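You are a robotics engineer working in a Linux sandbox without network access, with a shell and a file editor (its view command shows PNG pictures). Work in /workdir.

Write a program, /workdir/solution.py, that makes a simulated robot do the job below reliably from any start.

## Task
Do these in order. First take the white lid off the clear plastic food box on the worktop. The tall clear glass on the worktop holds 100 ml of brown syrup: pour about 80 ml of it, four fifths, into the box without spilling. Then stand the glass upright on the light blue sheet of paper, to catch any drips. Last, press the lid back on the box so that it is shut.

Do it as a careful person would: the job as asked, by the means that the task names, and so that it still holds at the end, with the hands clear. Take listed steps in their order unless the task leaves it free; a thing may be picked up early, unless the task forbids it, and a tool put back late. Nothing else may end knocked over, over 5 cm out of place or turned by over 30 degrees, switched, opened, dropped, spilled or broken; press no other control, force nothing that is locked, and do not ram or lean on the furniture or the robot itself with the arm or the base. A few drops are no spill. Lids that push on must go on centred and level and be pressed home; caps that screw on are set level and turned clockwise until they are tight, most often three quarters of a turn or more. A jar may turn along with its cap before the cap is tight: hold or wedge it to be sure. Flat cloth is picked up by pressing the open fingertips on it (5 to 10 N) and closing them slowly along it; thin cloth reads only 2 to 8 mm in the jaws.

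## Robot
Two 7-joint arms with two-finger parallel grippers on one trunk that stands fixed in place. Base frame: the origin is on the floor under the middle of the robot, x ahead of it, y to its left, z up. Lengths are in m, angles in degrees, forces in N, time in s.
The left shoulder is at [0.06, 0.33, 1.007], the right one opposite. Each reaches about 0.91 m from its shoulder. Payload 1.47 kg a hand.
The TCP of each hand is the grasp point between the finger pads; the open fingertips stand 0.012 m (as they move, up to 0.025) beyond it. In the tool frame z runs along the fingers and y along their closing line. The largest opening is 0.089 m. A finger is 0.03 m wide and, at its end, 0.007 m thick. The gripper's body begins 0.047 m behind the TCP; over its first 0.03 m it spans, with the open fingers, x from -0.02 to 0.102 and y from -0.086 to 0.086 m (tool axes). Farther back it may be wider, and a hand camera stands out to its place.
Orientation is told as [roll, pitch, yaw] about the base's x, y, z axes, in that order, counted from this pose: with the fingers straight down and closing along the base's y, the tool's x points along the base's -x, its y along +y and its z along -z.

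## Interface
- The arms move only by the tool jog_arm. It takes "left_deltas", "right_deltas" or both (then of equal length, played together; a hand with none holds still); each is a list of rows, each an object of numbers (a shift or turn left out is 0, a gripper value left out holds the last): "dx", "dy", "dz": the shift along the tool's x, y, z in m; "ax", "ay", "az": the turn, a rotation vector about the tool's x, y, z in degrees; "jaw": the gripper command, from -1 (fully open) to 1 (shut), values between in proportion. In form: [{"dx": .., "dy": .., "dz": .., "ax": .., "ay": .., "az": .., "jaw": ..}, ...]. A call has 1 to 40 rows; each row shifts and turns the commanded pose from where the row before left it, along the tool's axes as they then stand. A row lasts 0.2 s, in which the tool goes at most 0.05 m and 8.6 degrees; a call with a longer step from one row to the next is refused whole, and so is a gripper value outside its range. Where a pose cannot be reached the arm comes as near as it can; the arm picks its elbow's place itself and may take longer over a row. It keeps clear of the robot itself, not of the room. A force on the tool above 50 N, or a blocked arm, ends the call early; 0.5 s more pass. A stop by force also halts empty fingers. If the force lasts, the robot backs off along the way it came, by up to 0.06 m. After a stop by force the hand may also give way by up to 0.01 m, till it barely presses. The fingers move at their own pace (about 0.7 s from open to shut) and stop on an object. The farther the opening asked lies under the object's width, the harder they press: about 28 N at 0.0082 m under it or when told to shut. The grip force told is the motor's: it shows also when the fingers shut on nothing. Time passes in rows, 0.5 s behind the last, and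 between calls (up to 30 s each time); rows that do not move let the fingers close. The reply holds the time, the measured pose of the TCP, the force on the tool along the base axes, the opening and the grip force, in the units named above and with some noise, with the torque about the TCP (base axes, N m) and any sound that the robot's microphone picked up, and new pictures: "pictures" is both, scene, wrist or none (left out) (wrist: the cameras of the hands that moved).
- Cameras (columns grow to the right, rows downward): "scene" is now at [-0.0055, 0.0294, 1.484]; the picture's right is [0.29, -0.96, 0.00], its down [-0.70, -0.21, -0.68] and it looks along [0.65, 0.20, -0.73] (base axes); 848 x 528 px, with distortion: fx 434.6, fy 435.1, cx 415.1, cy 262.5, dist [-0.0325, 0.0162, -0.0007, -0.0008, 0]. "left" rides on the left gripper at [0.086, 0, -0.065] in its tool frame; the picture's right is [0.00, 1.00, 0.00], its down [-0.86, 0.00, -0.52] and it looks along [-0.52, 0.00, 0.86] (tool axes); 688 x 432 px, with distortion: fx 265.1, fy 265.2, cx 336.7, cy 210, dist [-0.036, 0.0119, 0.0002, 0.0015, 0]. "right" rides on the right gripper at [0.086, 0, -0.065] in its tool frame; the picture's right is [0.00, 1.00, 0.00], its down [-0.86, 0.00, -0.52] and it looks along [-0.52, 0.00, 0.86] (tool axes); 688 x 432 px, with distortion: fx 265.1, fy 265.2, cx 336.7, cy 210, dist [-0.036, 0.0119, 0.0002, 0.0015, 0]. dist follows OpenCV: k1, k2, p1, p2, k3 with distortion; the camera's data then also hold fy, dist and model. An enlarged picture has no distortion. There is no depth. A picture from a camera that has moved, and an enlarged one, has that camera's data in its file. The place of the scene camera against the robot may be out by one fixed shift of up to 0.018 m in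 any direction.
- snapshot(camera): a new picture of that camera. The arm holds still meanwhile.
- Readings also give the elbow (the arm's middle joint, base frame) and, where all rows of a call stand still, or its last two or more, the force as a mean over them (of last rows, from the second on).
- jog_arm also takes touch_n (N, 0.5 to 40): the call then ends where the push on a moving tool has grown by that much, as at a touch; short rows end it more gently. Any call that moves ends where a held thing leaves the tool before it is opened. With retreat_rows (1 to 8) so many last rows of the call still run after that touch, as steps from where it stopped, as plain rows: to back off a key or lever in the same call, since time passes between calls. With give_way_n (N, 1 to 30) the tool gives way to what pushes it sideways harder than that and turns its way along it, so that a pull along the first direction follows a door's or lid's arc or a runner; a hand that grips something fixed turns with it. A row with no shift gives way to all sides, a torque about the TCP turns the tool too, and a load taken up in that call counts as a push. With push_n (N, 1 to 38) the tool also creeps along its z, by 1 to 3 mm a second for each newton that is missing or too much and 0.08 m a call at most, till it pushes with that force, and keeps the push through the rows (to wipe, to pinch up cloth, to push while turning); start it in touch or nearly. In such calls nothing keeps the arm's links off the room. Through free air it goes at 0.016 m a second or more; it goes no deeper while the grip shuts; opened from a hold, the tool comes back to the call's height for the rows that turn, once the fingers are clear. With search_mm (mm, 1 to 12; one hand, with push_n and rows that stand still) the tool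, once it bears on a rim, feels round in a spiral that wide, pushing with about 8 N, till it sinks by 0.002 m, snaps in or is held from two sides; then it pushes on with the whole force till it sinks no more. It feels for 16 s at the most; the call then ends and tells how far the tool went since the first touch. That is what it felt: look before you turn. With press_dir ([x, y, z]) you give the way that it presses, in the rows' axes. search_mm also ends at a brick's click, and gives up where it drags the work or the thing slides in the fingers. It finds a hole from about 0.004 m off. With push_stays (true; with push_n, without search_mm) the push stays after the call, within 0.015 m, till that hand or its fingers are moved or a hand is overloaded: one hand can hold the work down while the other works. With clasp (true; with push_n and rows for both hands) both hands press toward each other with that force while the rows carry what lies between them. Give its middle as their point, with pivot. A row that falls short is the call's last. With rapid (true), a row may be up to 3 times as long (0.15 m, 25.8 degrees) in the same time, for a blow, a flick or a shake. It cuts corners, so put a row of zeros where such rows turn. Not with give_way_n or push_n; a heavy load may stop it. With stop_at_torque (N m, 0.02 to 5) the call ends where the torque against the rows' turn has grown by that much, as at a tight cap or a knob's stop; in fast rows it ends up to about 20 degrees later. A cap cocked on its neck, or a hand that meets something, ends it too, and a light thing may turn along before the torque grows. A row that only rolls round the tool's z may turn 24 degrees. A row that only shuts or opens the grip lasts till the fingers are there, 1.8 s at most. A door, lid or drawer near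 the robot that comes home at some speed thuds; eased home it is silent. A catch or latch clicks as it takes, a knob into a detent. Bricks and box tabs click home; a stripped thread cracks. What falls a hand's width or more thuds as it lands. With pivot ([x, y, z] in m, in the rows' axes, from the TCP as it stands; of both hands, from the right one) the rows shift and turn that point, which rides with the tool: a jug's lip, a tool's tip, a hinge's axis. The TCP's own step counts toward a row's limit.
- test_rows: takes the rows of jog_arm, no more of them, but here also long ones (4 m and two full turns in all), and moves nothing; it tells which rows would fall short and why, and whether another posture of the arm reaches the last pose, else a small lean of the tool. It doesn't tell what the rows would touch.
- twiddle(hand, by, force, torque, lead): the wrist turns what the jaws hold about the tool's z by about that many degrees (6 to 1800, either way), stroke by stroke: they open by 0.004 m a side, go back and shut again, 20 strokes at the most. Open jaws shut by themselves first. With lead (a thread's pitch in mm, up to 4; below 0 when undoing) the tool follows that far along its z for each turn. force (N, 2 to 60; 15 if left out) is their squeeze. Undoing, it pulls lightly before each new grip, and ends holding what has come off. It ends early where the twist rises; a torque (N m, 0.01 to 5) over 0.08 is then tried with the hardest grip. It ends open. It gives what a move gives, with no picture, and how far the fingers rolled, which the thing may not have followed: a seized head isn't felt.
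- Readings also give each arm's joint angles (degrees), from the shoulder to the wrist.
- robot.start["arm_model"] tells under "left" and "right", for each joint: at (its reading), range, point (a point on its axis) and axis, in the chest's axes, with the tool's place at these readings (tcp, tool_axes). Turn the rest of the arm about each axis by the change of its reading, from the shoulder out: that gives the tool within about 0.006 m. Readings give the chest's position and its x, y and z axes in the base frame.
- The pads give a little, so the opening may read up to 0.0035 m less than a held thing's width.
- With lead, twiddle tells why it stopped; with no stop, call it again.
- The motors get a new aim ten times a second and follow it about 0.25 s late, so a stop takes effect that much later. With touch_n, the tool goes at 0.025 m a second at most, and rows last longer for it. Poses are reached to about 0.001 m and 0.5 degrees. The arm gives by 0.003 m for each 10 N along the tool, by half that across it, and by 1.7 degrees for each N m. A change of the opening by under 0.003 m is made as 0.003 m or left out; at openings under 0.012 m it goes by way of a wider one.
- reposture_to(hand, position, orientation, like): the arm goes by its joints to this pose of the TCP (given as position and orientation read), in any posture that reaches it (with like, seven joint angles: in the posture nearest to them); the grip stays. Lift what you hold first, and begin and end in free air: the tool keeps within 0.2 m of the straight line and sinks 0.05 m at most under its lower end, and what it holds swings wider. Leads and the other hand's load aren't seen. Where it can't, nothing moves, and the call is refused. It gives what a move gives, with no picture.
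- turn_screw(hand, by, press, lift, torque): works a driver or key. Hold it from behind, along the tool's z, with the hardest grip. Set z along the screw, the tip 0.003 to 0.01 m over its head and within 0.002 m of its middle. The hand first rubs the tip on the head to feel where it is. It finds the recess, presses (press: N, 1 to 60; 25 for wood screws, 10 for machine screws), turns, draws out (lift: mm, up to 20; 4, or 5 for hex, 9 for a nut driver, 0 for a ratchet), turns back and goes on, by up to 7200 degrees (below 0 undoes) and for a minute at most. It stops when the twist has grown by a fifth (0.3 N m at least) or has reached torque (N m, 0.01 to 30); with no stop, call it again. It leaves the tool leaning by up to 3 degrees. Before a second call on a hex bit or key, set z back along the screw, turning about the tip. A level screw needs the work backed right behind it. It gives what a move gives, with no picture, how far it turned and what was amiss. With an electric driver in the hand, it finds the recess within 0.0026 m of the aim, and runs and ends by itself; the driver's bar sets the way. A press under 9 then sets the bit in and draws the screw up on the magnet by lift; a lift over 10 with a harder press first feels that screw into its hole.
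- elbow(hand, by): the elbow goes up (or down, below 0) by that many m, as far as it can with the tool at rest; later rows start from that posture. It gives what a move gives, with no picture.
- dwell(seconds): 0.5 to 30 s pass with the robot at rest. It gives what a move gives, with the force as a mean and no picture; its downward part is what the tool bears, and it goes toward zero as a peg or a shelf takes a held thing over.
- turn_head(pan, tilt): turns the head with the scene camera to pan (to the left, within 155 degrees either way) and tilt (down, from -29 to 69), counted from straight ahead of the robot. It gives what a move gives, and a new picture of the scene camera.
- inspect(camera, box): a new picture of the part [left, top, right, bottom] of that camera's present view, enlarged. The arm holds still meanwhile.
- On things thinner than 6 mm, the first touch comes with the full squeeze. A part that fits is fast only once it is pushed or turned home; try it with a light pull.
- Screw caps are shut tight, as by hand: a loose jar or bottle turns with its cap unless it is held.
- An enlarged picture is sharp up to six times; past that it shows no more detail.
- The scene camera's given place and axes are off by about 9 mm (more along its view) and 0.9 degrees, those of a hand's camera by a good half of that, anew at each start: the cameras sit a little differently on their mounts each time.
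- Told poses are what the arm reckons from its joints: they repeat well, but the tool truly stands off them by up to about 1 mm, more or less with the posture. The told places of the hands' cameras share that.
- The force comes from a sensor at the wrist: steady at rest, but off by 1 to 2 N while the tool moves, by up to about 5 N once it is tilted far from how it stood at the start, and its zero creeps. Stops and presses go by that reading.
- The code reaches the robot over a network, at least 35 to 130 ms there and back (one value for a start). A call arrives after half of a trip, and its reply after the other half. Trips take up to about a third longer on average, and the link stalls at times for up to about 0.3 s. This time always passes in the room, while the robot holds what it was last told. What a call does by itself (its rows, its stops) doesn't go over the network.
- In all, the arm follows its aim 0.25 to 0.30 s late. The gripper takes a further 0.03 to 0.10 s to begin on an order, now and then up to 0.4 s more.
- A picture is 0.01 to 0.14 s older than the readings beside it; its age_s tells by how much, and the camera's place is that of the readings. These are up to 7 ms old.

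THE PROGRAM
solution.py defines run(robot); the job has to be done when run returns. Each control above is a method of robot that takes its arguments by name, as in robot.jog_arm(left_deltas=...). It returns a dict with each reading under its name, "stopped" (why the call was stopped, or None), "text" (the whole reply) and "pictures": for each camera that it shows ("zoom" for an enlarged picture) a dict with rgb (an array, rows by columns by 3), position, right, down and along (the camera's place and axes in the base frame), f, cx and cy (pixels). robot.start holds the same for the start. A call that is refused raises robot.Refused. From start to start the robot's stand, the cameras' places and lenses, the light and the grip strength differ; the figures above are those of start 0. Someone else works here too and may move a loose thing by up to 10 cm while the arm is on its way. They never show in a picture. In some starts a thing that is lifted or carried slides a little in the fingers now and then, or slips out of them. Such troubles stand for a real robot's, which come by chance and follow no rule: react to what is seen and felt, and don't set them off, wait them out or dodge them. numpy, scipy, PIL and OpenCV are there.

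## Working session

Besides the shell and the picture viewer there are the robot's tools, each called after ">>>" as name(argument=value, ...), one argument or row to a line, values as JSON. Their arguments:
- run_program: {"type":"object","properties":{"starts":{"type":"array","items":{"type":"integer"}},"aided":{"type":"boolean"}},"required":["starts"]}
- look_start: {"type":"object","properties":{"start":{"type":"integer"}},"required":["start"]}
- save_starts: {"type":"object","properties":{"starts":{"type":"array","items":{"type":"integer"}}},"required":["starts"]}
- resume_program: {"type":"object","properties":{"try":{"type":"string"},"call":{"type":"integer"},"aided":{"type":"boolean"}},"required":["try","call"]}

Start 0 reads:
t: 0.0
left_position: [0.2949, 0.1253, 1.2924]
left_orientation: [0.0, 0.0, -0.1]
left_force: [0.0, 0.0, 0.0]
left_wrist_torque: [0.0, 0.0, 0.0]
left_finger_gap: 0.0888
left_grip_force: 0.1
left_joint angles: [42.9, -15.0, -1.3, 75.6, -0.4, 119.4, -138.6]
left_elbow: [0.042, 0.3479, 1.3039]
right_position: [0.3479, -0.1782, 1.2126]
right_orientation: [0.0, 0.3, 0.2]
right_force: [0.0, 0.0, 0.0]
right_wrist_torque: [0.0, 0.0, 0.0]
right_finger_gap: 0.0888
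right_grip_force: 0.0
right_joint angles: [66.1, -25.5, -25.0, 97.1, -10.8, 106.2, -139.9]
right_elbow: [0.046, -0.4151, 1.292]
chest position: [0.0001, -0.0, 1.0071]
chest axes: [[1.0, -0.0002, 0.0], [0.0002, 1.0, 0.0], [0.0, 0.0, 1.0]]
head pan, tilt: [17.0, 46.8]
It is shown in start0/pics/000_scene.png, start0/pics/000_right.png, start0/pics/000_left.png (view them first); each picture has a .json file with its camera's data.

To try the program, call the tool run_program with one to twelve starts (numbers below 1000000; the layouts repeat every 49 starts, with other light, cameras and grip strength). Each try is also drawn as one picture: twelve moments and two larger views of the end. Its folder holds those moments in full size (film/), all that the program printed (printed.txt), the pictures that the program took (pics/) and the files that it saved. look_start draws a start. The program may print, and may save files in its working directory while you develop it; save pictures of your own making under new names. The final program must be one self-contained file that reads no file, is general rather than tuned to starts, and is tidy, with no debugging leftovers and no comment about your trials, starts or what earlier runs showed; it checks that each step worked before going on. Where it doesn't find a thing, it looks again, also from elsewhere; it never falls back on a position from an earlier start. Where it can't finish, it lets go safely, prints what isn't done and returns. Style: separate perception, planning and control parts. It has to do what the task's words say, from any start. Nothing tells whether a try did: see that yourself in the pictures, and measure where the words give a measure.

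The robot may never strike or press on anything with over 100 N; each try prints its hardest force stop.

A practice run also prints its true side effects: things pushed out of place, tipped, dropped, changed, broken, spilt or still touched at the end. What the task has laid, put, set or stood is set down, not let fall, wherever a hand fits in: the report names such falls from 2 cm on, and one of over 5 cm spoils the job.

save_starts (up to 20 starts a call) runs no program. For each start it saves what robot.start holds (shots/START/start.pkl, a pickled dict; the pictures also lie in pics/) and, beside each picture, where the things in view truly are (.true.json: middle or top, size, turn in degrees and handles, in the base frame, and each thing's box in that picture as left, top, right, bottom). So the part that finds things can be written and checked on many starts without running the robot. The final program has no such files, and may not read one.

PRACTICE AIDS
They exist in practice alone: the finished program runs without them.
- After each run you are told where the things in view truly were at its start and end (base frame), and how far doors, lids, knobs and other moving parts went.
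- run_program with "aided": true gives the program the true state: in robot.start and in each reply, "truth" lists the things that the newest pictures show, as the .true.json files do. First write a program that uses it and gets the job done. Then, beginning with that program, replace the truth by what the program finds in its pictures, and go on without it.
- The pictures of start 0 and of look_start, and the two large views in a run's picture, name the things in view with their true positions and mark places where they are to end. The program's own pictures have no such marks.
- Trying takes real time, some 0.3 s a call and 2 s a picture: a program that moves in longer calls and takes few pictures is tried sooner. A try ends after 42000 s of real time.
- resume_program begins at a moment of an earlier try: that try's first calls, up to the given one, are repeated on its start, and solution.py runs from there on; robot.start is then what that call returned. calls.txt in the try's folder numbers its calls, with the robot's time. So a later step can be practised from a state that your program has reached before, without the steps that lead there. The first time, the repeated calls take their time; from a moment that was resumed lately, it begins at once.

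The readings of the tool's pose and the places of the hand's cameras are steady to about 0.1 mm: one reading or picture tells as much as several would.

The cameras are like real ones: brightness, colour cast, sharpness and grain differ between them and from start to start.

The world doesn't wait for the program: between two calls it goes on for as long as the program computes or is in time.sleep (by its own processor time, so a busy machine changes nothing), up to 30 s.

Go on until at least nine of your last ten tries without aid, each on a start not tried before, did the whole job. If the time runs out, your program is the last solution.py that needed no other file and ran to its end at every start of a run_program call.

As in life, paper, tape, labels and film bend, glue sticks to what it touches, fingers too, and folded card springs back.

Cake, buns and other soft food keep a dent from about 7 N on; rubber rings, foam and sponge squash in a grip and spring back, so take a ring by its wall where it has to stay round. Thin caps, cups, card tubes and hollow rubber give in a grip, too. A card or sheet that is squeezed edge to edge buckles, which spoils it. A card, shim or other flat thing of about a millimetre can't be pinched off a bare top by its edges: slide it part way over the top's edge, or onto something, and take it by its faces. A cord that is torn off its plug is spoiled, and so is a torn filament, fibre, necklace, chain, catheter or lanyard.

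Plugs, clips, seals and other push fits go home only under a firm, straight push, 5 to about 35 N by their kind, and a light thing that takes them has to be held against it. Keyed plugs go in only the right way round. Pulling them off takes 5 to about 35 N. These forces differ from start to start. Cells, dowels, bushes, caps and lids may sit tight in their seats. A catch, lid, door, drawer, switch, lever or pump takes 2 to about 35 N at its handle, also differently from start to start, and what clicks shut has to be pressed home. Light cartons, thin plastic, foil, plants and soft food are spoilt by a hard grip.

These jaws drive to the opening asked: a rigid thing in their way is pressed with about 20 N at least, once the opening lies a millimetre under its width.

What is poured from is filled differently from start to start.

```bash
cd /workdir; ls -laR . | head -50; cat start0/pics/*.json; nproc; free -g; python3 -V
```

```text
.:
total 16
drwxr-xr-x  4 agent agent 4096 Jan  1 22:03 .
drwxr-xr-x 22 root  root  4096 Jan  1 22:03 ..
drwxr-xr-x  2 agent agent 4096 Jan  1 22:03 pics
drwxr-xr-x  3 agent agent 4096 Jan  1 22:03 start0

./pics:
total 8
drwxr-xr-x 2 agent agent 4096 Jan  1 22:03 .
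drwxr-xr-x 4 agent agent 4096 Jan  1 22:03 ..

./start0:
total 12
drwxr-xr-x 3 agent agent 4096 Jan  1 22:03 .
drwxr-xr-x 4 agent agent 4096 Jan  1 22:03 ..
drwxr-xr-x 2 agent agent 4096 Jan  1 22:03 pics

./start0/pics:
total 1600
drwxr-xr-x 2 agent agent   4096 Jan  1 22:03 .
drwxr-xr-x 3 agent agent   4096 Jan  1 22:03 ..
-rw-r--r-- 1 agent agent    273 Jan  1  1970 000_left.json
-rw-r--r-- 1 agent agent 411929 Jan  1  1970 000_left.png
-rw-r--r-- 1 agent agent    274 Jan  1  1970 000_right.json
-rw-r--r-- 1 agent agent 503652 Jan  1  1970 000_right.png
-rw-r--r-- 1 agent agent    278 Jan  1  1970 000_scene.json
-rw-r--r-- 1 agent agent 698828 Jan  1  1970 000_scene.png
{"position": [0.2091, 0.1259, 1.3567], "right": [0.0003, 1.0, -0.0008], "down": [0.8557, 0.0002, 0.5174], "along": [0.5174, -0.0009, -0.8557], "f": 265.1, "cx": 336.7, "cy": 210.0, "fy": 265.2, "dist": [-0.036, 0.0119, 0.0002, 0.0015, 0], "model": "radial", "age_s": 0.114}{"position": [0.2627, -0.1789, 1.2784], "right": [-0.0036, 1.0, -0.0003], "down": [0.8581, 0.0033, 0.5135], "along": [0.5135, 0.0015, -0.8581], "f": 265.1, "cx": 336.7, "cy": 210.0, "fy": 265.2, "dist": [-0.036, 0.0119, 0.0002, 0.0015, 0], "model": "radial", "age_s": 0.094}{"position": [-0.0055, 0.0294, 1.484], "right": [0.2916, -0.9565, 0.0], "down": [-0.6974, -0.2126, -0.6844], "along": [0.6547, 0.1996, -0.7291], "f": 434.6, "cx": 415.1, "cy": 262.5, "fy": 435.1, "dist": [-0.0325, 0.0162, -0.0007, -0.0008, 0], "model": "radial", "age_s": 0.089}2
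               total        used        free      shared  buff/cache   available
Mem:               3           0           3           0           0           3
Swap:              0           0           0
Python 3.13.15
```

View /workdir/start0/pics/000_scene.png

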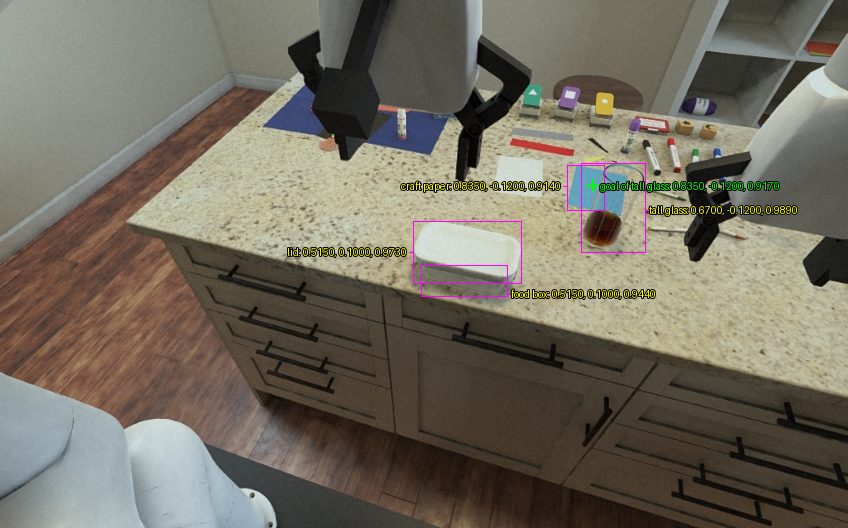

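View /workdir/start0/pics/000_left.png

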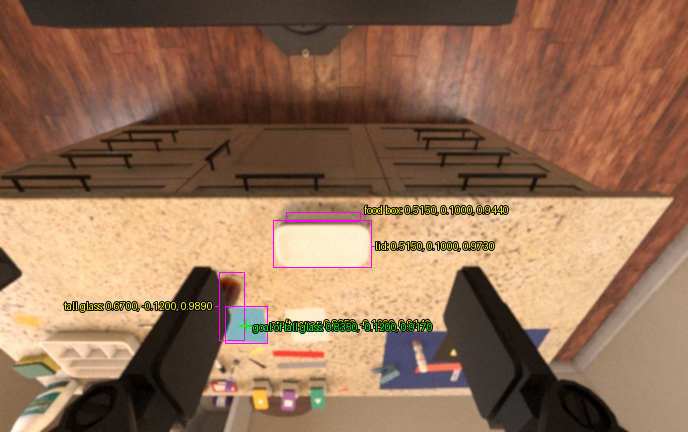

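View /workdir/start0/pics/000_right.png

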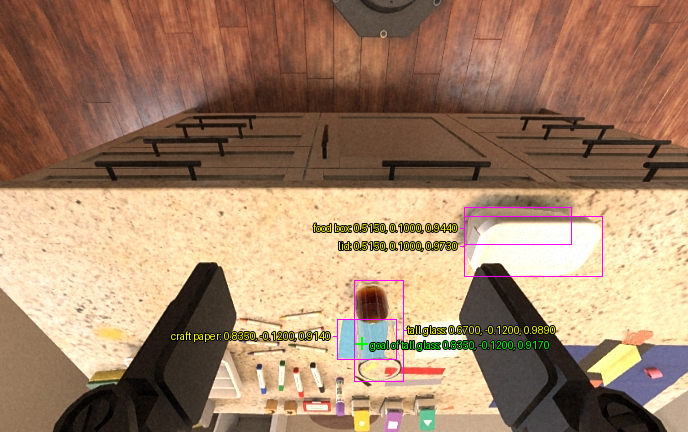

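>>> save_starts(
  starts=[0,1,2,3,4,5,6,7,8,9,10,11,12,13,14,15,16,17,18,19],
)

```text
shots/0: start.pkl, pics/000_scene.true.json, pics/000_right.true.json, pics/000_left.true.json
shots/1: start.pkl, pics/000_scene.true.json, pics/000_right.true.json, pics/000_left.true.json
shots/2: start.pkl, pics/000_scene.true.json, pics/000_right.true.json, pics/000_left.true.json
shots/3: start.pkl, pics/000_scene.true.json, pics/000_right.true.json, pics/000_left.true.json
shots/4: start.pkl, pics/000_scene.true.json, pics/000_right.true.json, pics/000_left.true.json
shots/5: start.pkl, pics/000_scene.true.json, pics/000_right.true.json, pics/000_left.true.json
shots/6: start.pkl, pics/000_scene.true.json, pics/000_right.true.json, pics/000_left.true.json
shots/7: start.pkl, pics/000_scene.true.json, pics/000_right.true.json, pics/000_left.true.json
shots/8: start.pkl, pics/000_scene.true.json, pics/000_right.true.json, pics/000_left.true.json
shots/9: start.pkl, pics/000_scene.true.json, pics/000_right.true.json, pics/000_left.true.json
shots/10: start.pkl, pics/000_scene.true.json, pics/000_right.true.json, pics/000_left.true.json
shots/11: start.pkl, pics/000_scene.true.json, pics/000_right.true.json, pics/000_left.true.json
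shots/12: start.pkl, pics/000_scene.true.json, pics/000_right.true.json, pics/000_left.true.json
shots/13: start.pkl, pics/000_scene.true.json, pics/000_right.true.json, pics/000_left.true.json
shots/14: start.pkl, pics/000_scene.true.json, pics/000_right.true.json, pics/000_left.true.json
shots/15: start.pkl, pics/000_scene.true.json, pics/000_right.true.json, pics/000_left.true.json
shots/16: start.pkl, pics/000_scene.true.json, pics/000_right.true.json, pics/000_left.true.json
shots/17: start.pkl, pics/000_scene.true.json, pics/000_right.true.json, pics/000_left.true.json
shots/18: start.pkl, pics/000_scene.true.json, pics/000_right.true.json, pics/000_left.true.json
shots/19: start.pkl, pics/000_scene.true.json, pics/000_right.true.json, pics/000_left.true.json
```

```bash
cd /workdir; ls -R shots/0; cat shots/0/pics/*.true.json; python3 -c "
import pickle
d=pickle.load(open('shots/0/start.pkl','rb'))
for k,v in d.items():
    if k=='pictures':
        for c,p in v.items(): print(c,{a:(b if a!='rgb' else b.shape) for a,b in p.items()})
    else: print(k,repr(v))
"; pip list 2>/dev/null
```

```text
shots/0:
pics
start.pkl

shots/0/pics:
000_left.json
000_left.png
000_left.true.json
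000_right.json
000_right.png
000_right.true.json
000_scene.json
000_scene.png
000_scene.true.json
{"time_s": 0.0, "things": [{"name": "food box", "centre": [0.515, 0.1, 0.944], "size": [0.162, 0.09, 0.061], "yaw": -90.0, "tilt": 0, "foot_top_z": [0.914, 0.975], "box": [286, 212, 360, 221]}, {"name": "tall glass", "centre": [0.67, -0.12, 0.989], "size": [0.064, 0.062, 0.15], "yaw": -90.0, "tilt": 0, "foot_top_z": [0.914, 1.064], "box": [219, 272, 244, 340]}, {"name": "craft paper", "centre": [0.835, -0.12, 0.914], "corners": [[0.914, -0.069, 0.914], [0.763, -0.058, 0.914], [0.755, -0.172, 0.916], [0.907, -0.182, 0.914]], "top_z": 0.916, "own_corners": [[0.763, -0.058, 0.914], [0.755, -0.172, 0.916], [0.907, -0.182, 0.914], [0.914, -0.069, 0.914]], "lies_open": 1.0, "box": [225, 306, 267, 343]}, {"name": "lid", "centre": [0.515, 0.1, 0.973], "size": [0.17, 0.098, 0.017], "yaw": -90.0, "tilt": 0, "foot_top_z": [0.965, 0.982], "box": [273, 220, 371, 267]}]}{"time_s": 0.0, "things": [{"name": "food box", "centre": [0.515, 0.1, 0.944], "size": [0.162, 0.09, 0.061], "yaw": -90.0, "tilt": 0, "foot_top_z": [0.914, 0.975], "box": [464, 207, 571, 244]}, {"name": "tall glass", "centre": [0.67, -0.12, 0.989], "size": [0.064, 0.062, 0.15], "yaw": -90.0, "tilt": 0, "foot_top_z": [0.914, 1.064], "box": [354, 280, 403, 381]}, {"name": "craft paper", "centre": [0.835, -0.12, 0.914], "corners": [[0.914, -0.069, 0.914], [0.763, -0.058, 0.914], [0.755, -0.172, 0.916], [0.907, -0.182, 0.914]], "top_z": 0.916, "own_corners": [[0.763, -0.058, 0.914], [0.755, -0.172, 0.916], [0.907, -0.182, 0.914], [0.914, -0.069, 0.914]], "lies_open": 1.0, "box": [337, 319, 396, 359]}, {"name": "lid", "centre": [0.515, 0.1, 0.973], "size": [0.17, 0.098, 0.017], "yaw": -90.0, "tilt": 0, "foot_top_z": [0.965, 0.982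], "box": [464, 216, 602, 276]}]}{"time_s": 0.0, "things": [{"name": "food box", "centre": [0.515, 0.1, 0.944], "size": [0.162, 0.09, 0.061], "yaw": -90.0, "tilt": 0, "foot_top_z": [0.914, 0.975], "box": [421, 265, 507, 296]}, {"name": "tall glass", "centre": [0.67, -0.12, 0.989], "size": [0.064, 0.062, 0.15], "yaw": -90.0, "tilt": 0, "foot_top_z": [0.914, 1.064], "box": [581, 163, 645, 252]}, {"name": "craft paper", "centre": [0.835, -0.12, 0.914], "corners": [[0.914, -0.069, 0.914], [0.763, -0.058, 0.914], [0.755, -0.172, 0.916], [0.907, -0.182, 0.914]], "top_z": 0.916, "own_corners": [[0.763, -0.058, 0.914], [0.755, -0.172, 0.916], [0.907, -0.182, 0.914], [0.914, -0.069, 0.914]], "lies_open": 1.0, "box": [567, 165, 604, 210]}, {"name": "lid", "centre": [0.515, 0.1, 0.973], "size": [0.17, 0.098, 0.017], "yaw": -90.0, "tilt": 0, "foot_top_z": [0.965, 0.982], "box": [413, 221, 521, 283]}]}stopped None
text 't: 0.0\nleft_position: [0.2949, 0.1253, 1.2924]\nleft_orientation: [0.0, 0.0, -0.1]\nleft_force: [0.0, 0.0, 0.0]\nleft_wrist_torque: [0.0, 0.0, 0.0]\nleft_finger_gap: 0.0888\nleft_grip_force: 0.1\nleft_joint angles: [42.9, -15.0, -1.3, 75.6, -0.4, 119.4, -138.6]\nleft_elbow: [0.042, 0.3479, 1.3039]\nright_position: [0.3479, -0.1782, 1.2126]\nright_orientation: [0.0, 0.3, 0.2]\nright_force: [0.0, 0.0, 0.0]\nright_wrist_torque: [0.0, 0.0, 0.0]\nright_finger_gap: 0.0888\nright_grip_force: 0.0\nright_joint angles: [66.1, -25.5, -25.0, 97.1, -10.8, 106.2, -139.9]\nright_elbow: [0.046, -0.4151, 1.292]\nchest position: [0.0001, -0.0, 1.0071]\nchest axes: [[1.0, -0.0002, 0.0], [0.0002, 1.0, 0.0], [0.0, 0.0, 1.0]]\nhead pan, tilt: [17.0, 46.8]'
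t 0.0
left_position [0.2949, 0.1253, 1.2924]
left_orientation [0.0, 0.0, -0.1]
left_force [0.0, 0.0, 0.0]
left_wrist_torque [0.0, 0.0, 0.0]
left_finger_gap 0.0888
left_grip_force 0.1
left_joint angles [42.9, -15.0, -1.3, 75.6, -0.4, 119.4, -138.6]
left_elbow [0.042, 0.3479, 1.3039]
right_position [0.3479, -0.1782, 1.2126]
right_orientation [0.0, 0.3, 0.2]
right_force [0.0, 0.0, 0.0]
right_wrist_torque [0.0, 0.0, 0.0]
right_finger_gap 0.0888
right_grip_force 0.0
right_joint angles [66.1, -25.5, -25.0, 97.1, -10.8, 106.2, -139.9]
right_elbow [0.046, -0.4151, 1.292]
chest position [0.0001, -0.0, 1.0071]
chest axes [[1.0, -0.0002, 0.0], [0.0002, 1.0, 0.0], [0.0, 0.0, 1.0]]
head pan, tilt [17.0, 46.8]
scene {'position': array([-0.0055,  0.0294,  1.484 ]), 'right': array([ 0.2916, -0.9565,  0.    ]), 'down': array([-0.6974, -0.2126, -0.6844]), 'along': array([ 0.6547,  0.1996, -0.7291]), 'f': 434.6, 'cx': 415.1, 'cy': 262.5, 'fy': 435.1, 'dist': array([-0.0325,  0.0162, -0.0007, -0.0008,  0.    ]), 'model': 'radial', 'age_s': 0.089, 'rgb': (528, 848, 3)}
right {'position': array([ 0.2627, -0.1789,  1.2784]), 'right': array([-3.6e-03,  1.0e+00, -3.0e-04]), 'down': array([0.8581, 0.0033, 0.5135]), 'along': array([ 0.5135,  0.0015, -0.8581]), 'f': 265.1, 'cx': 336.7, 'cy': 210.0, 'fy': 265.2, 'dist': array([-0.036 ,  0.0119,  0.0002,  0.0015,  0.    ]), 'model': 'radial', 'age_s': 0.094, 'rgb': (432, 688, 3)}
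left {'position': array([0.2091, 0.1259, 1.3567]), 'right': array([ 3.e-04,  1.e+00, -8.e-04]), 'down': array([8.557e-01, 2.000e-04, 5.174e-01]), 'along': array([ 0.5174, -0.0009, -0.8557]), 'f': 265.1, 'cx': 336.7, 'cy': 210.0, 'fy': 265.2, 'dist': array([-0.036 ,  0.0119,  0.0002,  0.0015,  0.    ]), 'model': 'radial', 'age_s': 0.114, 'rgb': (432, 688, 3)}
arm_model {'left': {'at': [42.93, -15.01, -1.3, 75.62, -0.37, 119.37, -138.55], 'range': [[-175.0, 175.0], [-116.0, 118.0], [-175.0, 175.0], [-3.0, 181.0], [-175.0, 175.0], [-95.0, 178.0], [-175.0, 175.0]], 'point': [[0.06, 0.33, 0.0], [0.06, 0.33, 0.0], [0.0044, 0.3817, 0.283], [0.0424, 0.348, 0.2966], [0.2378, 0.1759, 0.5322], [0.2378, 0.1759, 0.5322], [0.2947, 0.1255, 0.4352]], 'axis': [[0.0, 0.0, -1.0], [0.681, 0.7322, 0.0], [0.1896, -0.1764, -0.9659], [0.6649, 0.7469, -0.0059], [-0.6528, 0.5772, -0.4907], [0.6625, 0.749, -0.0002], [0.0, 0.0003, 1.0]], 'slides': [False, False, False, False, False, False, False], 'tcp': [0.2947, 0.1255, 0.2854], 'tool_axes': [[-1.0, 0.0008, 0.0], [0.0008, 1.0, -0.0003], [0.0, -0.0003, -1.0]]}, 'right': {'at': [66.12, -25.55, -25.01, 97.1, -10.76, 106.22, -139.88], 'range': [[-175.0, 175.0], [-116.0, 118.0], [-175.0, 175.0], [-3.0, 181.0], [-175.0, 175.0], [-95.0, 178.0], [-175.0, 175.0]], 'point': [[0.06, -0.33, 0.0], [0.06, -0.33, 0.0], [0.0089, -0.4455, 0.2644], [0.0465, -0.4153, 0.2849], [0.2912, -0.2274, 0.4526], [0.2912, -0.2274, 0.4526], [0.3488, -0.1782, 0.3554]], 'axis': [[0.0, 0.0, 1.0], [-0.9144, 0.4048, 0.0], [-0.1746, -0.3943, 0.9022], [-0.6743, 0.7156, 0.1823], [0.7336, 0.6209, 0.2762], [-0.6467, 0.7627, 0.003], [-0.0044, 0.0001, -1.0]], 'slides': [False, False, False, False, False, False, False], 'tcp': [0.3481, -0.1782, 0.2056], 'tool_axes': [[-1.0, -0.003, 0.0044],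 [-0.003, 1.0, 0.0002], [-0.0044, 0.0001, -1.0]]}}
```

>>> save_starts(
  starts=[20,21,22,23,24,25,26,27,28,29,30,31,32,33,34,35,36,37,38,39],
)

```text
shots/20: start.pkl, pics/000_scene.true.json, pics/000_right.true.json, pics/000_left.true.json
shots/21: start.pkl, pics/000_scene.true.json, pics/000_right.true.json, pics/000_left.true.json
shots/22: start.pkl, pics/000_scene.true.json, pics/000_right.true.json, pics/000_left.true.json
shots/23: start.pkl, pics/000_scene.true.json, pics/000_right.true.json, pics/000_left.true.json
shots/24: start.pkl, pics/000_scene.true.json, pics/000_right.true.json, pics/000_left.true.json
shots/25: start.pkl, pics/000_scene.true.json, pics/000_right.true.json, pics/000_left.true.json
shots/26: start.pkl, pics/000_scene.true.json, pics/000_right.true.json, pics/000_left.true.json
shots/27: start.pkl, pics/000_scene.true.json, pics/000_right.true.json, pics/000_left.true.json
shots/28: start.pkl, pics/000_scene.true.json, pics/000_right.true.json, pics/000_left.true.json
shots/29: start.pkl, pics/000_scene.true.json, pics/000_right.true.json, pics/000_left.true.json
shots/30: start.pkl, pics/000_scene.true.json, pics/000_right.true.json, pics/000_left.true.json
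shots/31: start.pkl, pics/000_scene.true.json, pics/000_right.true.json, pics/000_left.true.json
shots/32: start.pkl, pics/000_scene.true.json, pics/000_right.true.json, pics/000_left.true.json
shots/33: start.pkl, pics/000_scene.true.json, pics/000_right.true.json, pics/000_left.true.json
shots/34: start.pkl, pics/000_scene.true.json, pics/000_right.true.json, pics/000_left.true.json
shots/35: start.pkl, pics/000_scene.true.json, pics/000_right.true.json, pics/000_left.true.json
shots/36: start.pkl, pics/000_scene.true.json, pics/000_right.true.json, pics/000_left.true.json
shots/37: start.pkl, pics/000_scene.true.json, pics/000_right.true.json, pics/000_left.true.json
shots/38: start.pkl, pics/000_scene.true.json, pics/000_right.true.json, pics/000_left.true.json
shots/39: start.pkl, pics/000_scene.true.json, pics/000_right.true.json, pics/000_left.true.json
```

>>> save_starts(
  starts=[40,41,42,43,44,45,46,47,48,49,50,51,52,53,54,55,56,57,58,59],
)

```text
shots/40: start.pkl, pics/000_scene.true.json, pics/000_right.true.json, pics/000_left.true.json
shots/41: start.pkl, pics/000_scene.true.json, pics/000_right.true.json, pics/000_left.true.json
shots/42: start.pkl, pics/000_scene.true.json, pics/000_right.true.json, pics/000_left.true.json
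shots/43: start.pkl, pics/000_scene.true.json, pics/000_right.true.json, pics/000_left.true.json
shots/44: start.pkl, pics/000_scene.true.json, pics/000_right.true.json, pics/000_left.true.json
shots/45: start.pkl, pics/000_scene.true.json, pics/000_right.true.json, pics/000_left.true.json
shots/46: start.pkl, pics/000_scene.true.json, pics/000_right.true.json, pics/000_left.true.json
shots/47: start.pkl, pics/000_scene.true.json, pics/000_right.true.json, pics/000_left.true.json
shots/48: start.pkl, pics/000_scene.true.json, pics/000_right.true.json, pics/000_left.true.json
shots/49: start.pkl, pics/000_scene.true.json, pics/000_right.true.json, pics/000_left.true.json
shots/50: start.pkl, pics/000_scene.true.json, pics/000_right.true.json, pics/000_left.true.json
shots/51: start.pkl, pics/000_scene.true.json, pics/000_right.true.json, pics/000_left.true.json
shots/52: start.pkl, pics/000_scene.true.json, pics/000_right.true.json, pics/000_left.true.json
shots/53: start.pkl, pics/000_scene.true.json, pics/000_right.true.json, pics/000_left.true.json
shots/54: start.pkl, pics/000_scene.true.json, pics/000_right.true.json, pics/000_left.true.json
shots/55: start.pkl, pics/000_scene.true.json, pics/000_right.true.json, pics/000_left.true.json
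shots/56: start.pkl, pics/000_scene.true.json, pics/000_right.true.json, pics/000_left.true.json
shots/57: start.pkl, pics/000_scene.true.json, pics/000_right.true.json, pics/000_left.true.json
shots/58: start.pkl, pics/000_scene.true.json, pics/000_right.true.json, pics/000_left.true.json
shots/59: start.pkl, pics/000_scene.true.json, pics/000_right.true.json, pics/000_left.true.json
```

```bash
cd /workdir; cat > tab.py <<'E'
import json,pickle,glob,sys
for s in range(60):
    T={}
    for c in ['scene','left','right']:
        for t in json.load(open(f'shots/{s}/pics/000_{c}.true.json'))['things']:
            T.setdefault(t['name'],t)
    d=pickle.load(open(f'shots/{s}/start.pkl','rb'))
    o=f'{s:2d} '
    for n in T:
        t=T[n]
        o+=f"| {n[:5]} {t['centre']} {t.get('size','')} {t.get('yaw','')} "
    print(o, d['head pan, tilt'])
E
python3 tab.py; pip list 2>/dev/null
```

```text
 0 | food  [0.515, 0.1, 0.944] [0.162, 0.09, 0.061] -90.0 | tall  [0.67, -0.12, 0.989] [0.064, 0.062, 0.15] -90.0 | craft [0.835, -0.12, 0.914]   | lid [0.515, 0.1, 0.973] [0.17, 0.098, 0.017] -90.0  [17.0, 46.8]
 1 | food  [0.465, 0.05, 0.944] [0.162, 0.09, 0.061] -90.0 | tall  [0.62, -0.17, 0.989] [0.064, 0.062, 0.15] -90.0 | craft [0.785, -0.17, 0.914]   | lid [0.465, 0.05, 0.973] [0.17, 0.098, 0.017] -90.0  [3.7, 43.1]
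 2 | food  [0.465, 0.15, 0.944] [0.162, 0.09, 0.061] -90.0 | tall  [0.62, -0.07, 0.989] [0.064, 0.062, 0.15] -90.0 | craft [0.785, -0.07, 0.914]   | lid [0.465, 0.15, 0.973] [0.17, 0.098, 0.017] -90.0 | crayo [0.692, -0.21, 0.918] [0.092, 0.008, 0.008] -78.0  [6.2, 41.2]
 3 | food  [0.415, 0.1, 0.944] [0.162, 0.09, 0.061] -90.0 | tall  [0.57, -0.12, 0.989] [0.064, 0.062, 0.15] -90.0 | craft [0.735, -0.12, 0.914]   | lid [0.415, 0.1, 0.973] [0.17, 0.098, 0.017] -90.0 | crayo [0.642, -0.26, 0.918] [0.092, 0.008, 0.008] -78.0  [-14.4, 49.8]
 4 | food  [0.465, 0.1, 0.944] [0.162, 0.09, 0.061] -90.0 | tall  [0.62, -0.12, 0.989] [0.064, 0.062, 0.15] -90.0 | craft [0.785, -0.12, 0.914]   | lid [0.465, 0.1, 0.973] [0.17, 0.098, 0.017] -90.0  [14.9, 36.3]
 5 | food  [0.515, 0.1, 0.944] [0.162, 0.09, 0.061] -90.0 | tall  [0.67, -0.12, 0.989] [0.064, 0.062, 0.15] -90.0 | craft [0.835, -0.12, 0.914]   | lid [0.515, 0.1, 0.973] [0.17, 0.098, 0.017] -90.0  [17.1, 38.3]
 6 | food  [0.465, 0.05, 0.944] [0.162, 0.09, 0.061] -90.0 | tall  [0.62, -0.17, 0.989] [0.064, 0.062, 0.15] -90.0 | craft [0.785, -0.17, 0.914]   | lid [0.465, 0.05, 0.973] [0.17, 0.098, 0.017] -90.0  [-3.6, 46.1]
 7 | food  [0.465, 0.15, 0.944] [0.162, 0.09, 0.061] -90.0 | tall  [0.62, -0.07, 0.989] [0.064, 0.062, 0.15] -90.0 | craft [0.785, -0.07, 0.914]   | lid [0.465, 0.15, 0.973] [0.17, 0.098, 0.017] -90.0 | crayo [0.692, -0.21, 0.918] [0.092, 0.008, 0.008] -78.0  [1.9, 47.3]
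 8 | food  [0.415, 0.1, 0.944] [0.162, 0.09, 0.061] -90.0 | tall  [0.57, -0.12, 0.989] [0.064, 0.062, 0.15] -90.0 | craft [0.735, -0.12, 0.914]   | lid [0.415, 0.1, 0.973] [0.17, 0.098, 0.017] -90.0 | crayo [0.642, -0.26, 0.918] [0.092, 0.008, 0.008] -78.0  [-1.9, 39.6]
 9 | food  [0.465, 0.1, 0.944] [0.162, 0.09, 0.061] -90.0 | tall  [0.62, -0.12, 0.989] [0.064, 0.062, 0.15] -90.0 | craft [0.785, -0.12, 0.914]   | lid [0.465, 0.1, 0.973] [0.17, 0.098, 0.017] -90.0  [-1.5, 50.7]
10 | food  [0.515, 0.1, 0.944] [0.162, 0.09, 0.061] -90.0 | tall  [0.67, -0.12, 0.989] [0.064, 0.062, 0.15] -90.0 | craft [0.835, -0.12, 0.914]   | lid [0.515, 0.1, 0.973] [0.17, 0.098, 0.017] -90.0  [-2.5, 44.3]
11 | food  [0.465, 0.05, 0.944] [0.162, 0.09, 0.061] -90.0 | tall  [0.62, -0.17, 0.989] [0.064, 0.062, 0.15] -90.0 | craft [0.785, -0.17, 0.914]   | lid [0.465, 0.05, 0.973] [0.17, 0.098, 0.017] -90.0  [13.0, 44.4]
12 | food  [0.465, 0.15, 0.944] [0.162, 0.09, 0.061] -90.0 | tall  [0.62, -0.07, 0.989] [0.064, 0.062, 0.15] -90.0 | craft [0.785, -0.07, 0.914]   | lid [0.465, 0.15, 0.973] [0.17, 0.098, 0.017] -90.0 | crayo [0.692, -0.21, 0.918] [0.092, 0.008, 0.008] -78.0  [13.3, 51.5]
13 | food  [0.415, 0.1, 0.944] [0.162, 0.09, 0.061] -90.0 | tall  [0.57, -0.12, 0.989] [0.064, 0.062, 0.15] -90.0 | craft [0.735, -0.12, 0.914]   | lid [0.415, 0.1, 0.973] [0.17, 0.098, 0.017] -90.0 | crayo [0.642, -0.26, 0.918] [0.092, 0.008, 0.008] -78.0  [-8.8, 50.5]
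14 | food  [0.465, 0.1, 0.944] [0.162, 0.09, 0.061] -90.0 | tall  [0.62, -0.12, 0.989] [0.064, 0.062, 0.15] -90.0 | craft [0.785, -0.12, 0.914]   | lid [0.465, 0.1, 0.973] [0.17, 0.098, 0.017] -90.0  [-6.3, 44.9]
15 | food  [0.515, 0.1, 0.944] [0.162, 0.09, 0.061] -90.0 | tall  [0.67, -0.12, 0.989] [0.064, 0.062, 0.15] -90.0 | craft [0.835, -0.12, 0.914]   | lid [0.515, 0.1, 0.973] [0.17, 0.098, 0.017] -90.0  [-12.1, 48.6]
16 | food  [0.465, 0.05, 0.944] [0.162, 0.09, 0.061] -90.0 | tall  [0.62, -0.17, 0.989] [0.064, 0.062, 0.15] -90.0 | craft [0.785, -0.17, 0.914]   | lid [0.465, 0.05, 0.973] [0.17, 0.098, 0.017] -90.0  [-23.5, 50.3]
17 | food  [0.465, 0.15, 0.944] [0.162, 0.09, 0.061] -90.0 | tall  [0.62, -0.07, 0.989] [0.064, 0.062, 0.15] -90.0 | craft [0.785, -0.07, 0.914]   | lid [0.465, 0.15, 0.973] [0.17, 0.098, 0.017] -90.0  [10.9, 43.0]
18 | food  [0.415, 0.1, 0.944] [0.162, 0.09, 0.061] -90.0 | tall  [0.57, -0.12, 0.989] [0.064, 0.062, 0.15] -90.0 | craft [0.735, -0.12, 0.914]   | lid [0.415, 0.1, 0.973] [0.17, 0.098, 0.017] -90.0 | crayo [0.642, -0.26, 0.918] [0.092, 0.008, 0.008] -78.0  [14.3, 40.5]
19 | food  [0.465, 0.1, 0.944] [0.162, 0.09, 0.061] -90.0 | tall  [0.62, -0.12, 0.989] [0.064, 0.062, 0.15] -90.0 | craft [0.785, -0.12, 0.914]   | lid [0.465, 0.1, 0.973] [0.17, 0.098, 0.017] -90.0  [10.8, 42.0]
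20 | food  [0.515, 0.1, 0.944] [0.162, 0.09, 0.061] -90.0 | tall  [0.67, -0.12, 0.989] [0.064, 0.062, 0.15] -90.0 | craft [0.835, -0.12, 0.914]   | lid [0.515, 0.1, 0.973] [0.17, 0.098, 0.017] -90.0  [12.8, 37.3]
21 | food  [0.465, 0.05, 0.944] [0.162, 0.09, 0.061] -90.0 | tall  [0.62, -0.17, 0.989] [0.064, 0.062, 0.15] -90.0 | craft [0.785, -0.17, 0.914]   | lid [0.465, 0.05, 0.973] [0.17, 0.098, 0.017] -90.0  [12.7, 50.7]
22 | food  [0.465, 0.15, 0.944] [0.162, 0.09, 0.061] -90.0 | tall  [0.62, -0.07, 0.989] [0.064, 0.062, 0.15] -90.0 | craft [0.785, -0.07, 0.914]   | lid [0.465, 0.15, 0.973] [0.17, 0.098, 0.017] -90.0  [-11.0, 42.7]
23 | food  [0.415, 0.1, 0.944] [0.162, 0.09, 0.061] -90.0 | tall  [0.57, -0.12, 0.989] [0.064, 0.062, 0.15] -90.0 | craft [0.735, -0.12, 0.914]   | lid [0.415, 0.1, 0.973] [0.17, 0.098, 0.017] -90.0 | crayo [0.642, -0.26, 0.918] [0.092, 0.008, 0.008] -78.0  [3.9, 45.7]
24 | food  [0.465, 0.1, 0.944] [0.162, 0.09, 0.061] -90.0 | tall  [0.62, -0.12, 0.989] [0.064, 0.062, 0.15] -90.0 | craft [0.785, -0.12, 0.914]   | lid [0.465, 0.1, 0.973] [0.17, 0.098, 0.017] -90.0  [-1.8, 39.1]
25 | food  [0.465, 0.05, 0.944] [0.162, 0.09, 0.061] -90.0 | tall  [0.62, -0.17, 0.989] [0.064, 0.062, 0.15] -90.0 | craft [0.785, -0.17, 0.914]   | lid [0.465, 0.05, 0.973] [0.17, 0.098, 0.017] -90.0  [2.9, 36.0]
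26 | food  [0.465, 0.15, 0.944] [0.162, 0.09, 0.061] -90.0 | tall  [0.62, -0.07, 0.989] [0.064, 0.062, 0.15] -90.0 | craft [0.785, -0.07, 0.914]   | lid [0.465, 0.15, 0.973] [0.17, 0.098, 0.017] -90.0  [2.6, 41.1]
27 | food  [0.415, 0.1, 0.944] [0.162, 0.09, 0.061] -90.0 | tall  [0.57, -0.12, 0.989] [0.064, 0.062, 0.15] -90.0 | craft [0.735, -0.12, 0.914]   | lid [0.415, 0.1, 0.973] [0.17, 0.098, 0.017] -90.0  [6.1, 37.0]
28 | food  [0.465, 0.1, 0.944] [0.162, 0.09, 0.061] -90.0 | tall  [0.62, -0.12, 0.989] [0.064, 0.062, 0.15] -90.0 | craft [0.785, -0.12, 0.914]   | lid [0.465, 0.1, 0.973] [0.17, 0.098, 0.017] -90.0  [-3.6, 36.1]
29 | food  [0.465, 0.05, 0.944] [0.162, 0.09, 0.061] -90.0 | tall  [0.62, -0.17, 0.989] [0.064, 0.062, 0.15] -90.0 | craft [0.785, -0.17, 0.914]   | lid [0.465, 0.05, 0.973] [0.17, 0.098, 0.017] -90.0  [2.9, 40.5]
30 | food  [0.465, 0.15, 0.944] [0.162, 0.09, 0.061] -90.0 | tall  [0.62, -0.07, 0.989] [0.064, 0.062, 0.15] -90.0 | craft [0.785, -0.07, 0.914]   | lid [0.465, 0.15, 0.973] [0.17, 0.098, 0.017] -90.0  [-7.6, 50.6]
31 | food  [0.415, 0.1, 0.944] [0.162, 0.09, 0.061] -90.0 | tall  [0.57, -0.12, 0.989] [0.064, 0.062, 0.15] -90.0 | craft [0.735, -0.12, 0.914]   | lid [0.415, 0.1, 0.973] [0.17, 0.098, 0.017] -90.0 | crayo [0.642, -0.26, 0.918] [0.092, 0.008, 0.008] -78.0  [1.8, 41.8]
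32 | food  [0.465, 0.1, 0.944] [0.162, 0.09, 0.061] -90.0 | tall  [0.62, -0.12, 0.989] [0.064, 0.062, 0.15] -90.0 | craft [0.785, -0.12, 0.914]   | lid [0.465, 0.1, 0.973] [0.17, 0.098, 0.017] -90.0  [7.4, 52.7]
33 | food  [0.465, 0.15, 0.944] [0.162, 0.09, 0.061] -90.0 | tall  [0.62, -0.07, 0.989] [0.064, 0.062, 0.15] -90.0 | craft [0.785, -0.07, 0.914]   | lid [0.465, 0.15, 0.973] [0.17, 0.098, 0.017] -90.0  [-10.0, 39.7]
34 | food  [0.415, 0.1, 0.944] [0.162, 0.09, 0.061] -90.0 | tall  [0.57, -0.12, 0.989] [0.064, 0.062, 0.15] -90.0 | craft [0.735, -0.12, 0.914]   | lid [0.415, 0.1, 0.973] [0.17, 0.098, 0.017] -90.0 | crayo [0.642, -0.26, 0.918] [0.092, 0.008, 0.008] -78.0  [-3.4, 43.5]
35 | food  [0.465, 0.1, 0.944] [0.162, 0.09, 0.061] -90.0 | tall  [0.62, -0.12, 0.989] [0.064, 0.062, 0.15] -90.0 | craft [0.785, -0.12, 0.914]   | lid [0.465, 0.1, 0.973] [0.17, 0.098, 0.017] -90.0  [-1.8, 47.9]
36 | food  [0.415, 0.1, 0.944] [0.162, 0.09, 0.061] -90.0 | tall  [0.57, -0.12, 0.989] [0.064, 0.062, 0.15] -90.0 | craft [0.735, -0.12, 0.914]   | lid [0.415, 0.1, 0.973] [0.17, 0.098, 0.017] -90.0 | crayo [0.642, -0.26, 0.918] [0.092, 0.008, 0.008] -78.0  [-4.8, 43.4]
37 | food  [0.465, 0.1, 0.944] [0.162, 0.09, 0.061] -90.0 | tall  [0.62, -0.12, 0.989] [0.064, 0.062, 0.15] -90.0 | craft [0.785, -0.12, 0.914]   | lid [0.465, 0.1, 0.973] [0.17, 0.098, 0.017] -90.0  [-15.5, 36.0]
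38 | food  [0.415, 0.1, 0.944] [0.162, 0.09, 0.061] -90.0 | tall  [0.57, -0.12, 0.989] [0.064, 0.062, 0.15] -90.0 | craft [0.735, -0.12, 0.914]   | lid [0.415, 0.1, 0.973] [0.17, 0.098, 0.017] -90.0  [-4.5, 48.9]
39 | food  [0.465, 0.1, 0.944] [0.162, 0.09, 0.061] -90.0 | tall  [0.62, -0.12, 0.989] [0.064, 0.062, 0.15] -90.0 | craft [0.785, -0.12, 0.914]   | lid [0.465, 0.1, 0.973] [0.17, 0.098, 0.017] -90.0  [2.3, 46.3]
40 | food  [0.415, 0.1, 0.944] [0.162, 0.09, 0.061] -90.0 | tall  [0.57, -0.12, 0.989] [0.064, 0.062, 0.15] -90.0 | craft [0.735, -0.12, 0.914]   | lid [0.415, 0.1, 0.973] [0.17, 0.098, 0.017] -90.0  [-4.6, 49.9]
41 | food  [0.465, 0.1, 0.944] [0.162, 0.09, 0.061] -90.0 | tall  [0.62, -0.12, 0.989] [0.064, 0.062, 0.15] -90.0 | craft [0.785, -0.12, 0.914]   | lid [0.465, 0.1, 0.973] [0.17, 0.098, 0.017] -90.0  [6.6, 40.6]
42 | food  [0.415, 0.1, 0.944] [0.162, 0.09, 0.061] -90.0 | tall  [0.57, -0.12, 0.989] [0.064, 0.062, 0.15] -90.0 | craft [0.735, -0.12, 0.914]   | lid [0.415, 0.1, 0.973] [0.17, 0.098, 0.017] -90.0 | crayo [0.642, -0.26, 0.918] [0.092, 0.008, 0.008] -78.0  [12.0, 48.4]
43 | food  [0.465, 0.1, 0.944] [0.162, 0.09, 0.061] -90.0 | tall  [0.62, -0.12, 0.989] [0.064, 0.062, 0.15] -90.0 | craft [0.785, -0.12, 0.914]   | lid [0.465, 0.1, 0.973] [0.17, 0.098, 0.017] -90.0  [4.6, 45.2]
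44 | food  [0.415, 0.1, 0.944] [0.162, 0.09, 0.061] -90.0 | tall  [0.57, -0.12, 0.989] [0.064, 0.062, 0.15] -90.0 | craft [0.735, -0.12, 0.914]   | lid [0.415, 0.1, 0.973] [0.17, 0.098, 0.017] -90.0  [10.8, 52.1]
45 | food  [0.465, 0.1, 0.944] [0.162, 0.09, 0.061] -90.0 | tall  [0.62, -0.12, 0.989] [0.064, 0.062, 0.15] -90.0 | craft [0.785, -0.12, 0.914]   | lid [0.465, 0.1, 0.973] [0.17, 0.098, 0.017] -90.0  [-3.6, 36.5]
46 | food  [0.415, 0.1, 0.944] [0.162, 0.09, 0.061] -90.0 | tall  [0.57, -0.12, 0.989] [0.064, 0.062, 0.15] -90.0 | craft [0.735, -0.12, 0.914]   | lid [0.415, 0.1, 0.973] [0.17, 0.098, 0.017] -90.0  [2.4, 39.6]
47 | food  [0.465, 0.1, 0.944] [0.162, 0.09, 0.061] -90.0 | tall  [0.62, -0.12, 0.989] [0.064, 0.062, 0.15] -90.0 | craft [0.785, -0.12, 0.914]   | lid [0.465, 0.1, 0.973] [0.17, 0.098, 0.017] -90.0  [5.4, 37.7]
48 | food  [0.465, 0.1, 0.944] [0.162, 0.09, 0.061] -90.0 | tall  [0.62, -0.12, 0.989] [0.064, 0.062, 0.15] -90.0 | craft [0.785, -0.12, 0.914]   | lid [0.465, 0.1, 0.973] [0.17, 0.098, 0.017] -90.0  [-3.4, 40.7]
49 | food  [0.515, 0.1, 0.944] [0.162, 0.09, 0.061] -90.0 | tall  [0.67, -0.12, 0.989] [0.064, 0.062, 0.15] -90.0 | craft [0.835, -0.12, 0.914]   | lid [0.515, 0.1, 0.973] [0.17, 0.098, 0.017] -90.0  [0.5, 36.9]
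50 | food  [0.465, 0.05, 0.944] [0.162, 0.09, 0.061] -90.0 | tall  [0.62, -0.17, 0.989] [0.064, 0.062, 0.15] -90.0 | craft [0.785, -0.17, 0.914]   | lid [0.465, 0.05, 0.973] [0.17, 0.098, 0.017] -90.0  [-3.8, 41.8]
51 | food  [0.465, 0.15, 0.944] [0.162, 0.09, 0.061] -90.0 | tall  [0.62, -0.07, 0.989] [0.064, 0.062, 0.15] -90.0 | craft [0.785, -0.07, 0.914]   | lid [0.465, 0.15, 0.973] [0.17, 0.098, 0.017] -90.0  [24.0, 46.7]
52 | food  [0.415, 0.1, 0.944] [0.162, 0.09, 0.061] -90.0 | tall  [0.57, -0.12, 0.989] [0.064, 0.062, 0.15] -90.0 | craft [0.735, -0.12, 0.914]   | lid [0.415, 0.1, 0.973] [0.17, 0.098, 0.017] -90.0 | crayo [0.642, -0.26, 0.918] [0.092, 0.008, 0.008] -78.0  [-6.9, 42.4]
53 | food  [0.465, 0.1, 0.944] [0.162, 0.09, 0.061] -90.0 | tall  [0.62, -0.12, 0.989] [0.064, 0.062, 0.15] -90.0 | craft [0.785, -0.12, 0.914]   | lid [0.465, 0.1, 0.973] [0.17, 0.098, 0.017] -90.0  [9.1, 45.9]
54 | food  [0.515, 0.1, 0.944] [0.162, 0.09, 0.061] -90.0 | tall  [0.67, -0.12, 0.989] [0.064, 0.062, 0.15] -90.0 | craft [0.835, -0.12, 0.914]   | lid [0.515, 0.1, 0.973] [0.17, 0.098, 0.017] -90.0  [12.0, 47.5]
55 | food  [0.465, 0.05, 0.944] [0.162, 0.09, 0.061] -90.0 | tall  [0.62, -0.17, 0.989] [0.064, 0.062, 0.15] -90.0 | craft [0.785, -0.17, 0.914]   | lid [0.465, 0.05, 0.973] [0.17, 0.098, 0.017] -90.0  [-15.3, 44.8]
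56 | food  [0.465, 0.15, 0.944] [0.162, 0.09, 0.061] -90.0 | tall  [0.62, -0.07, 0.989] [0.064, 0.062, 0.15] -90.0 | craft [0.785, -0.07, 0.914]   | lid [0.465, 0.15, 0.973] [0.17, 0.098, 0.017] -90.0  [-8.8, 51.1]
57 | food  [0.415, 0.1, 0.944] [0.162, 0.09, 0.061] -90.0 | tall  [0.57, -0.12, 0.989] [0.064, 0.062, 0.15] -90.0 | craft [0.735, -0.12, 0.914]   | lid [0.415, 0.1, 0.973] [0.17, 0.098, 0.017] -90.0  [-0.1, 45.3]
58 | food  [0.465, 0.1, 0.944] [0.162, 0.09, 0.061] -90.0 | tall  [0.62, -0.12, 0.989] [0.064, 0.062, 0.15] -90.0 | craft [0.785, -0.12, 0.914]   | lid [0.465, 0.1, 0.973] [0.17, 0.098, 0.017] -90.0  [9.8, 39.6]
59 | food  [0.515, 0.1, 0.944] [0.162, 0.09, 0.061] -90.0 | tall  [0.67, -0.12, 0.989] [0.064, 0.062, 0.15] -90.0 | craft [0.835, -0.12, 0.914]   | lid [0.515, 0.1, 0.973] [0.17, 0.098, 0.017] -90.0  [9.9, 33.0]
```

```bash
cd /workdir; cat > mont.py <<'E'
import sys,cv2,numpy as np
def mont(files,out,cols=2,w=None):
    ims=[cv2.imread(f) if isinstance(f,str) else f for f in files]
    W=w or ims[0].shape[1]
    ims=[cv2.resize(i,(W,int(i.shape[0]*W/i.shape[1])),interpolation=cv2.INTER_AREA if W<i.shape[1] else cv2.INTER_CUBIC) for i in ims]
    H=max(i.shape[0] for i in ims)
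    rows=(len(ims)+cols-1)//cols
    M=np.zeros((rows*H,cols*W,3),np.uint8)
    for k,i in enumerate(ims):
        M[(k//cols)*H:(k//cols)*H+i.shape[0],(k%cols)*W:(k%cols+1)*W]=i
    cv2.imwrite(out,M)
if __name__=='__main__':
    mont(sys.argv[4:],sys.argv[1],int(sys.argv[2]),int(sys.argv[3]))
E
python3 mont.py /tmp/m.png 2 848 shots/{1,2,3,4,16,51}/pics/000_scene.png; python3 -c "import numpy,scipy,cv2;print(numpy.__version__,scipy.__version__,cv2.__version__)"; python3 -c "import matplotlib"
```

```text
2.3.5 1.16.1 4.12.0Traceback (most recent call last):
  File "<string>", line 1, in <module>
    import matplotlib
ModuleNotFoundError: No module named 'matplotlib'
```

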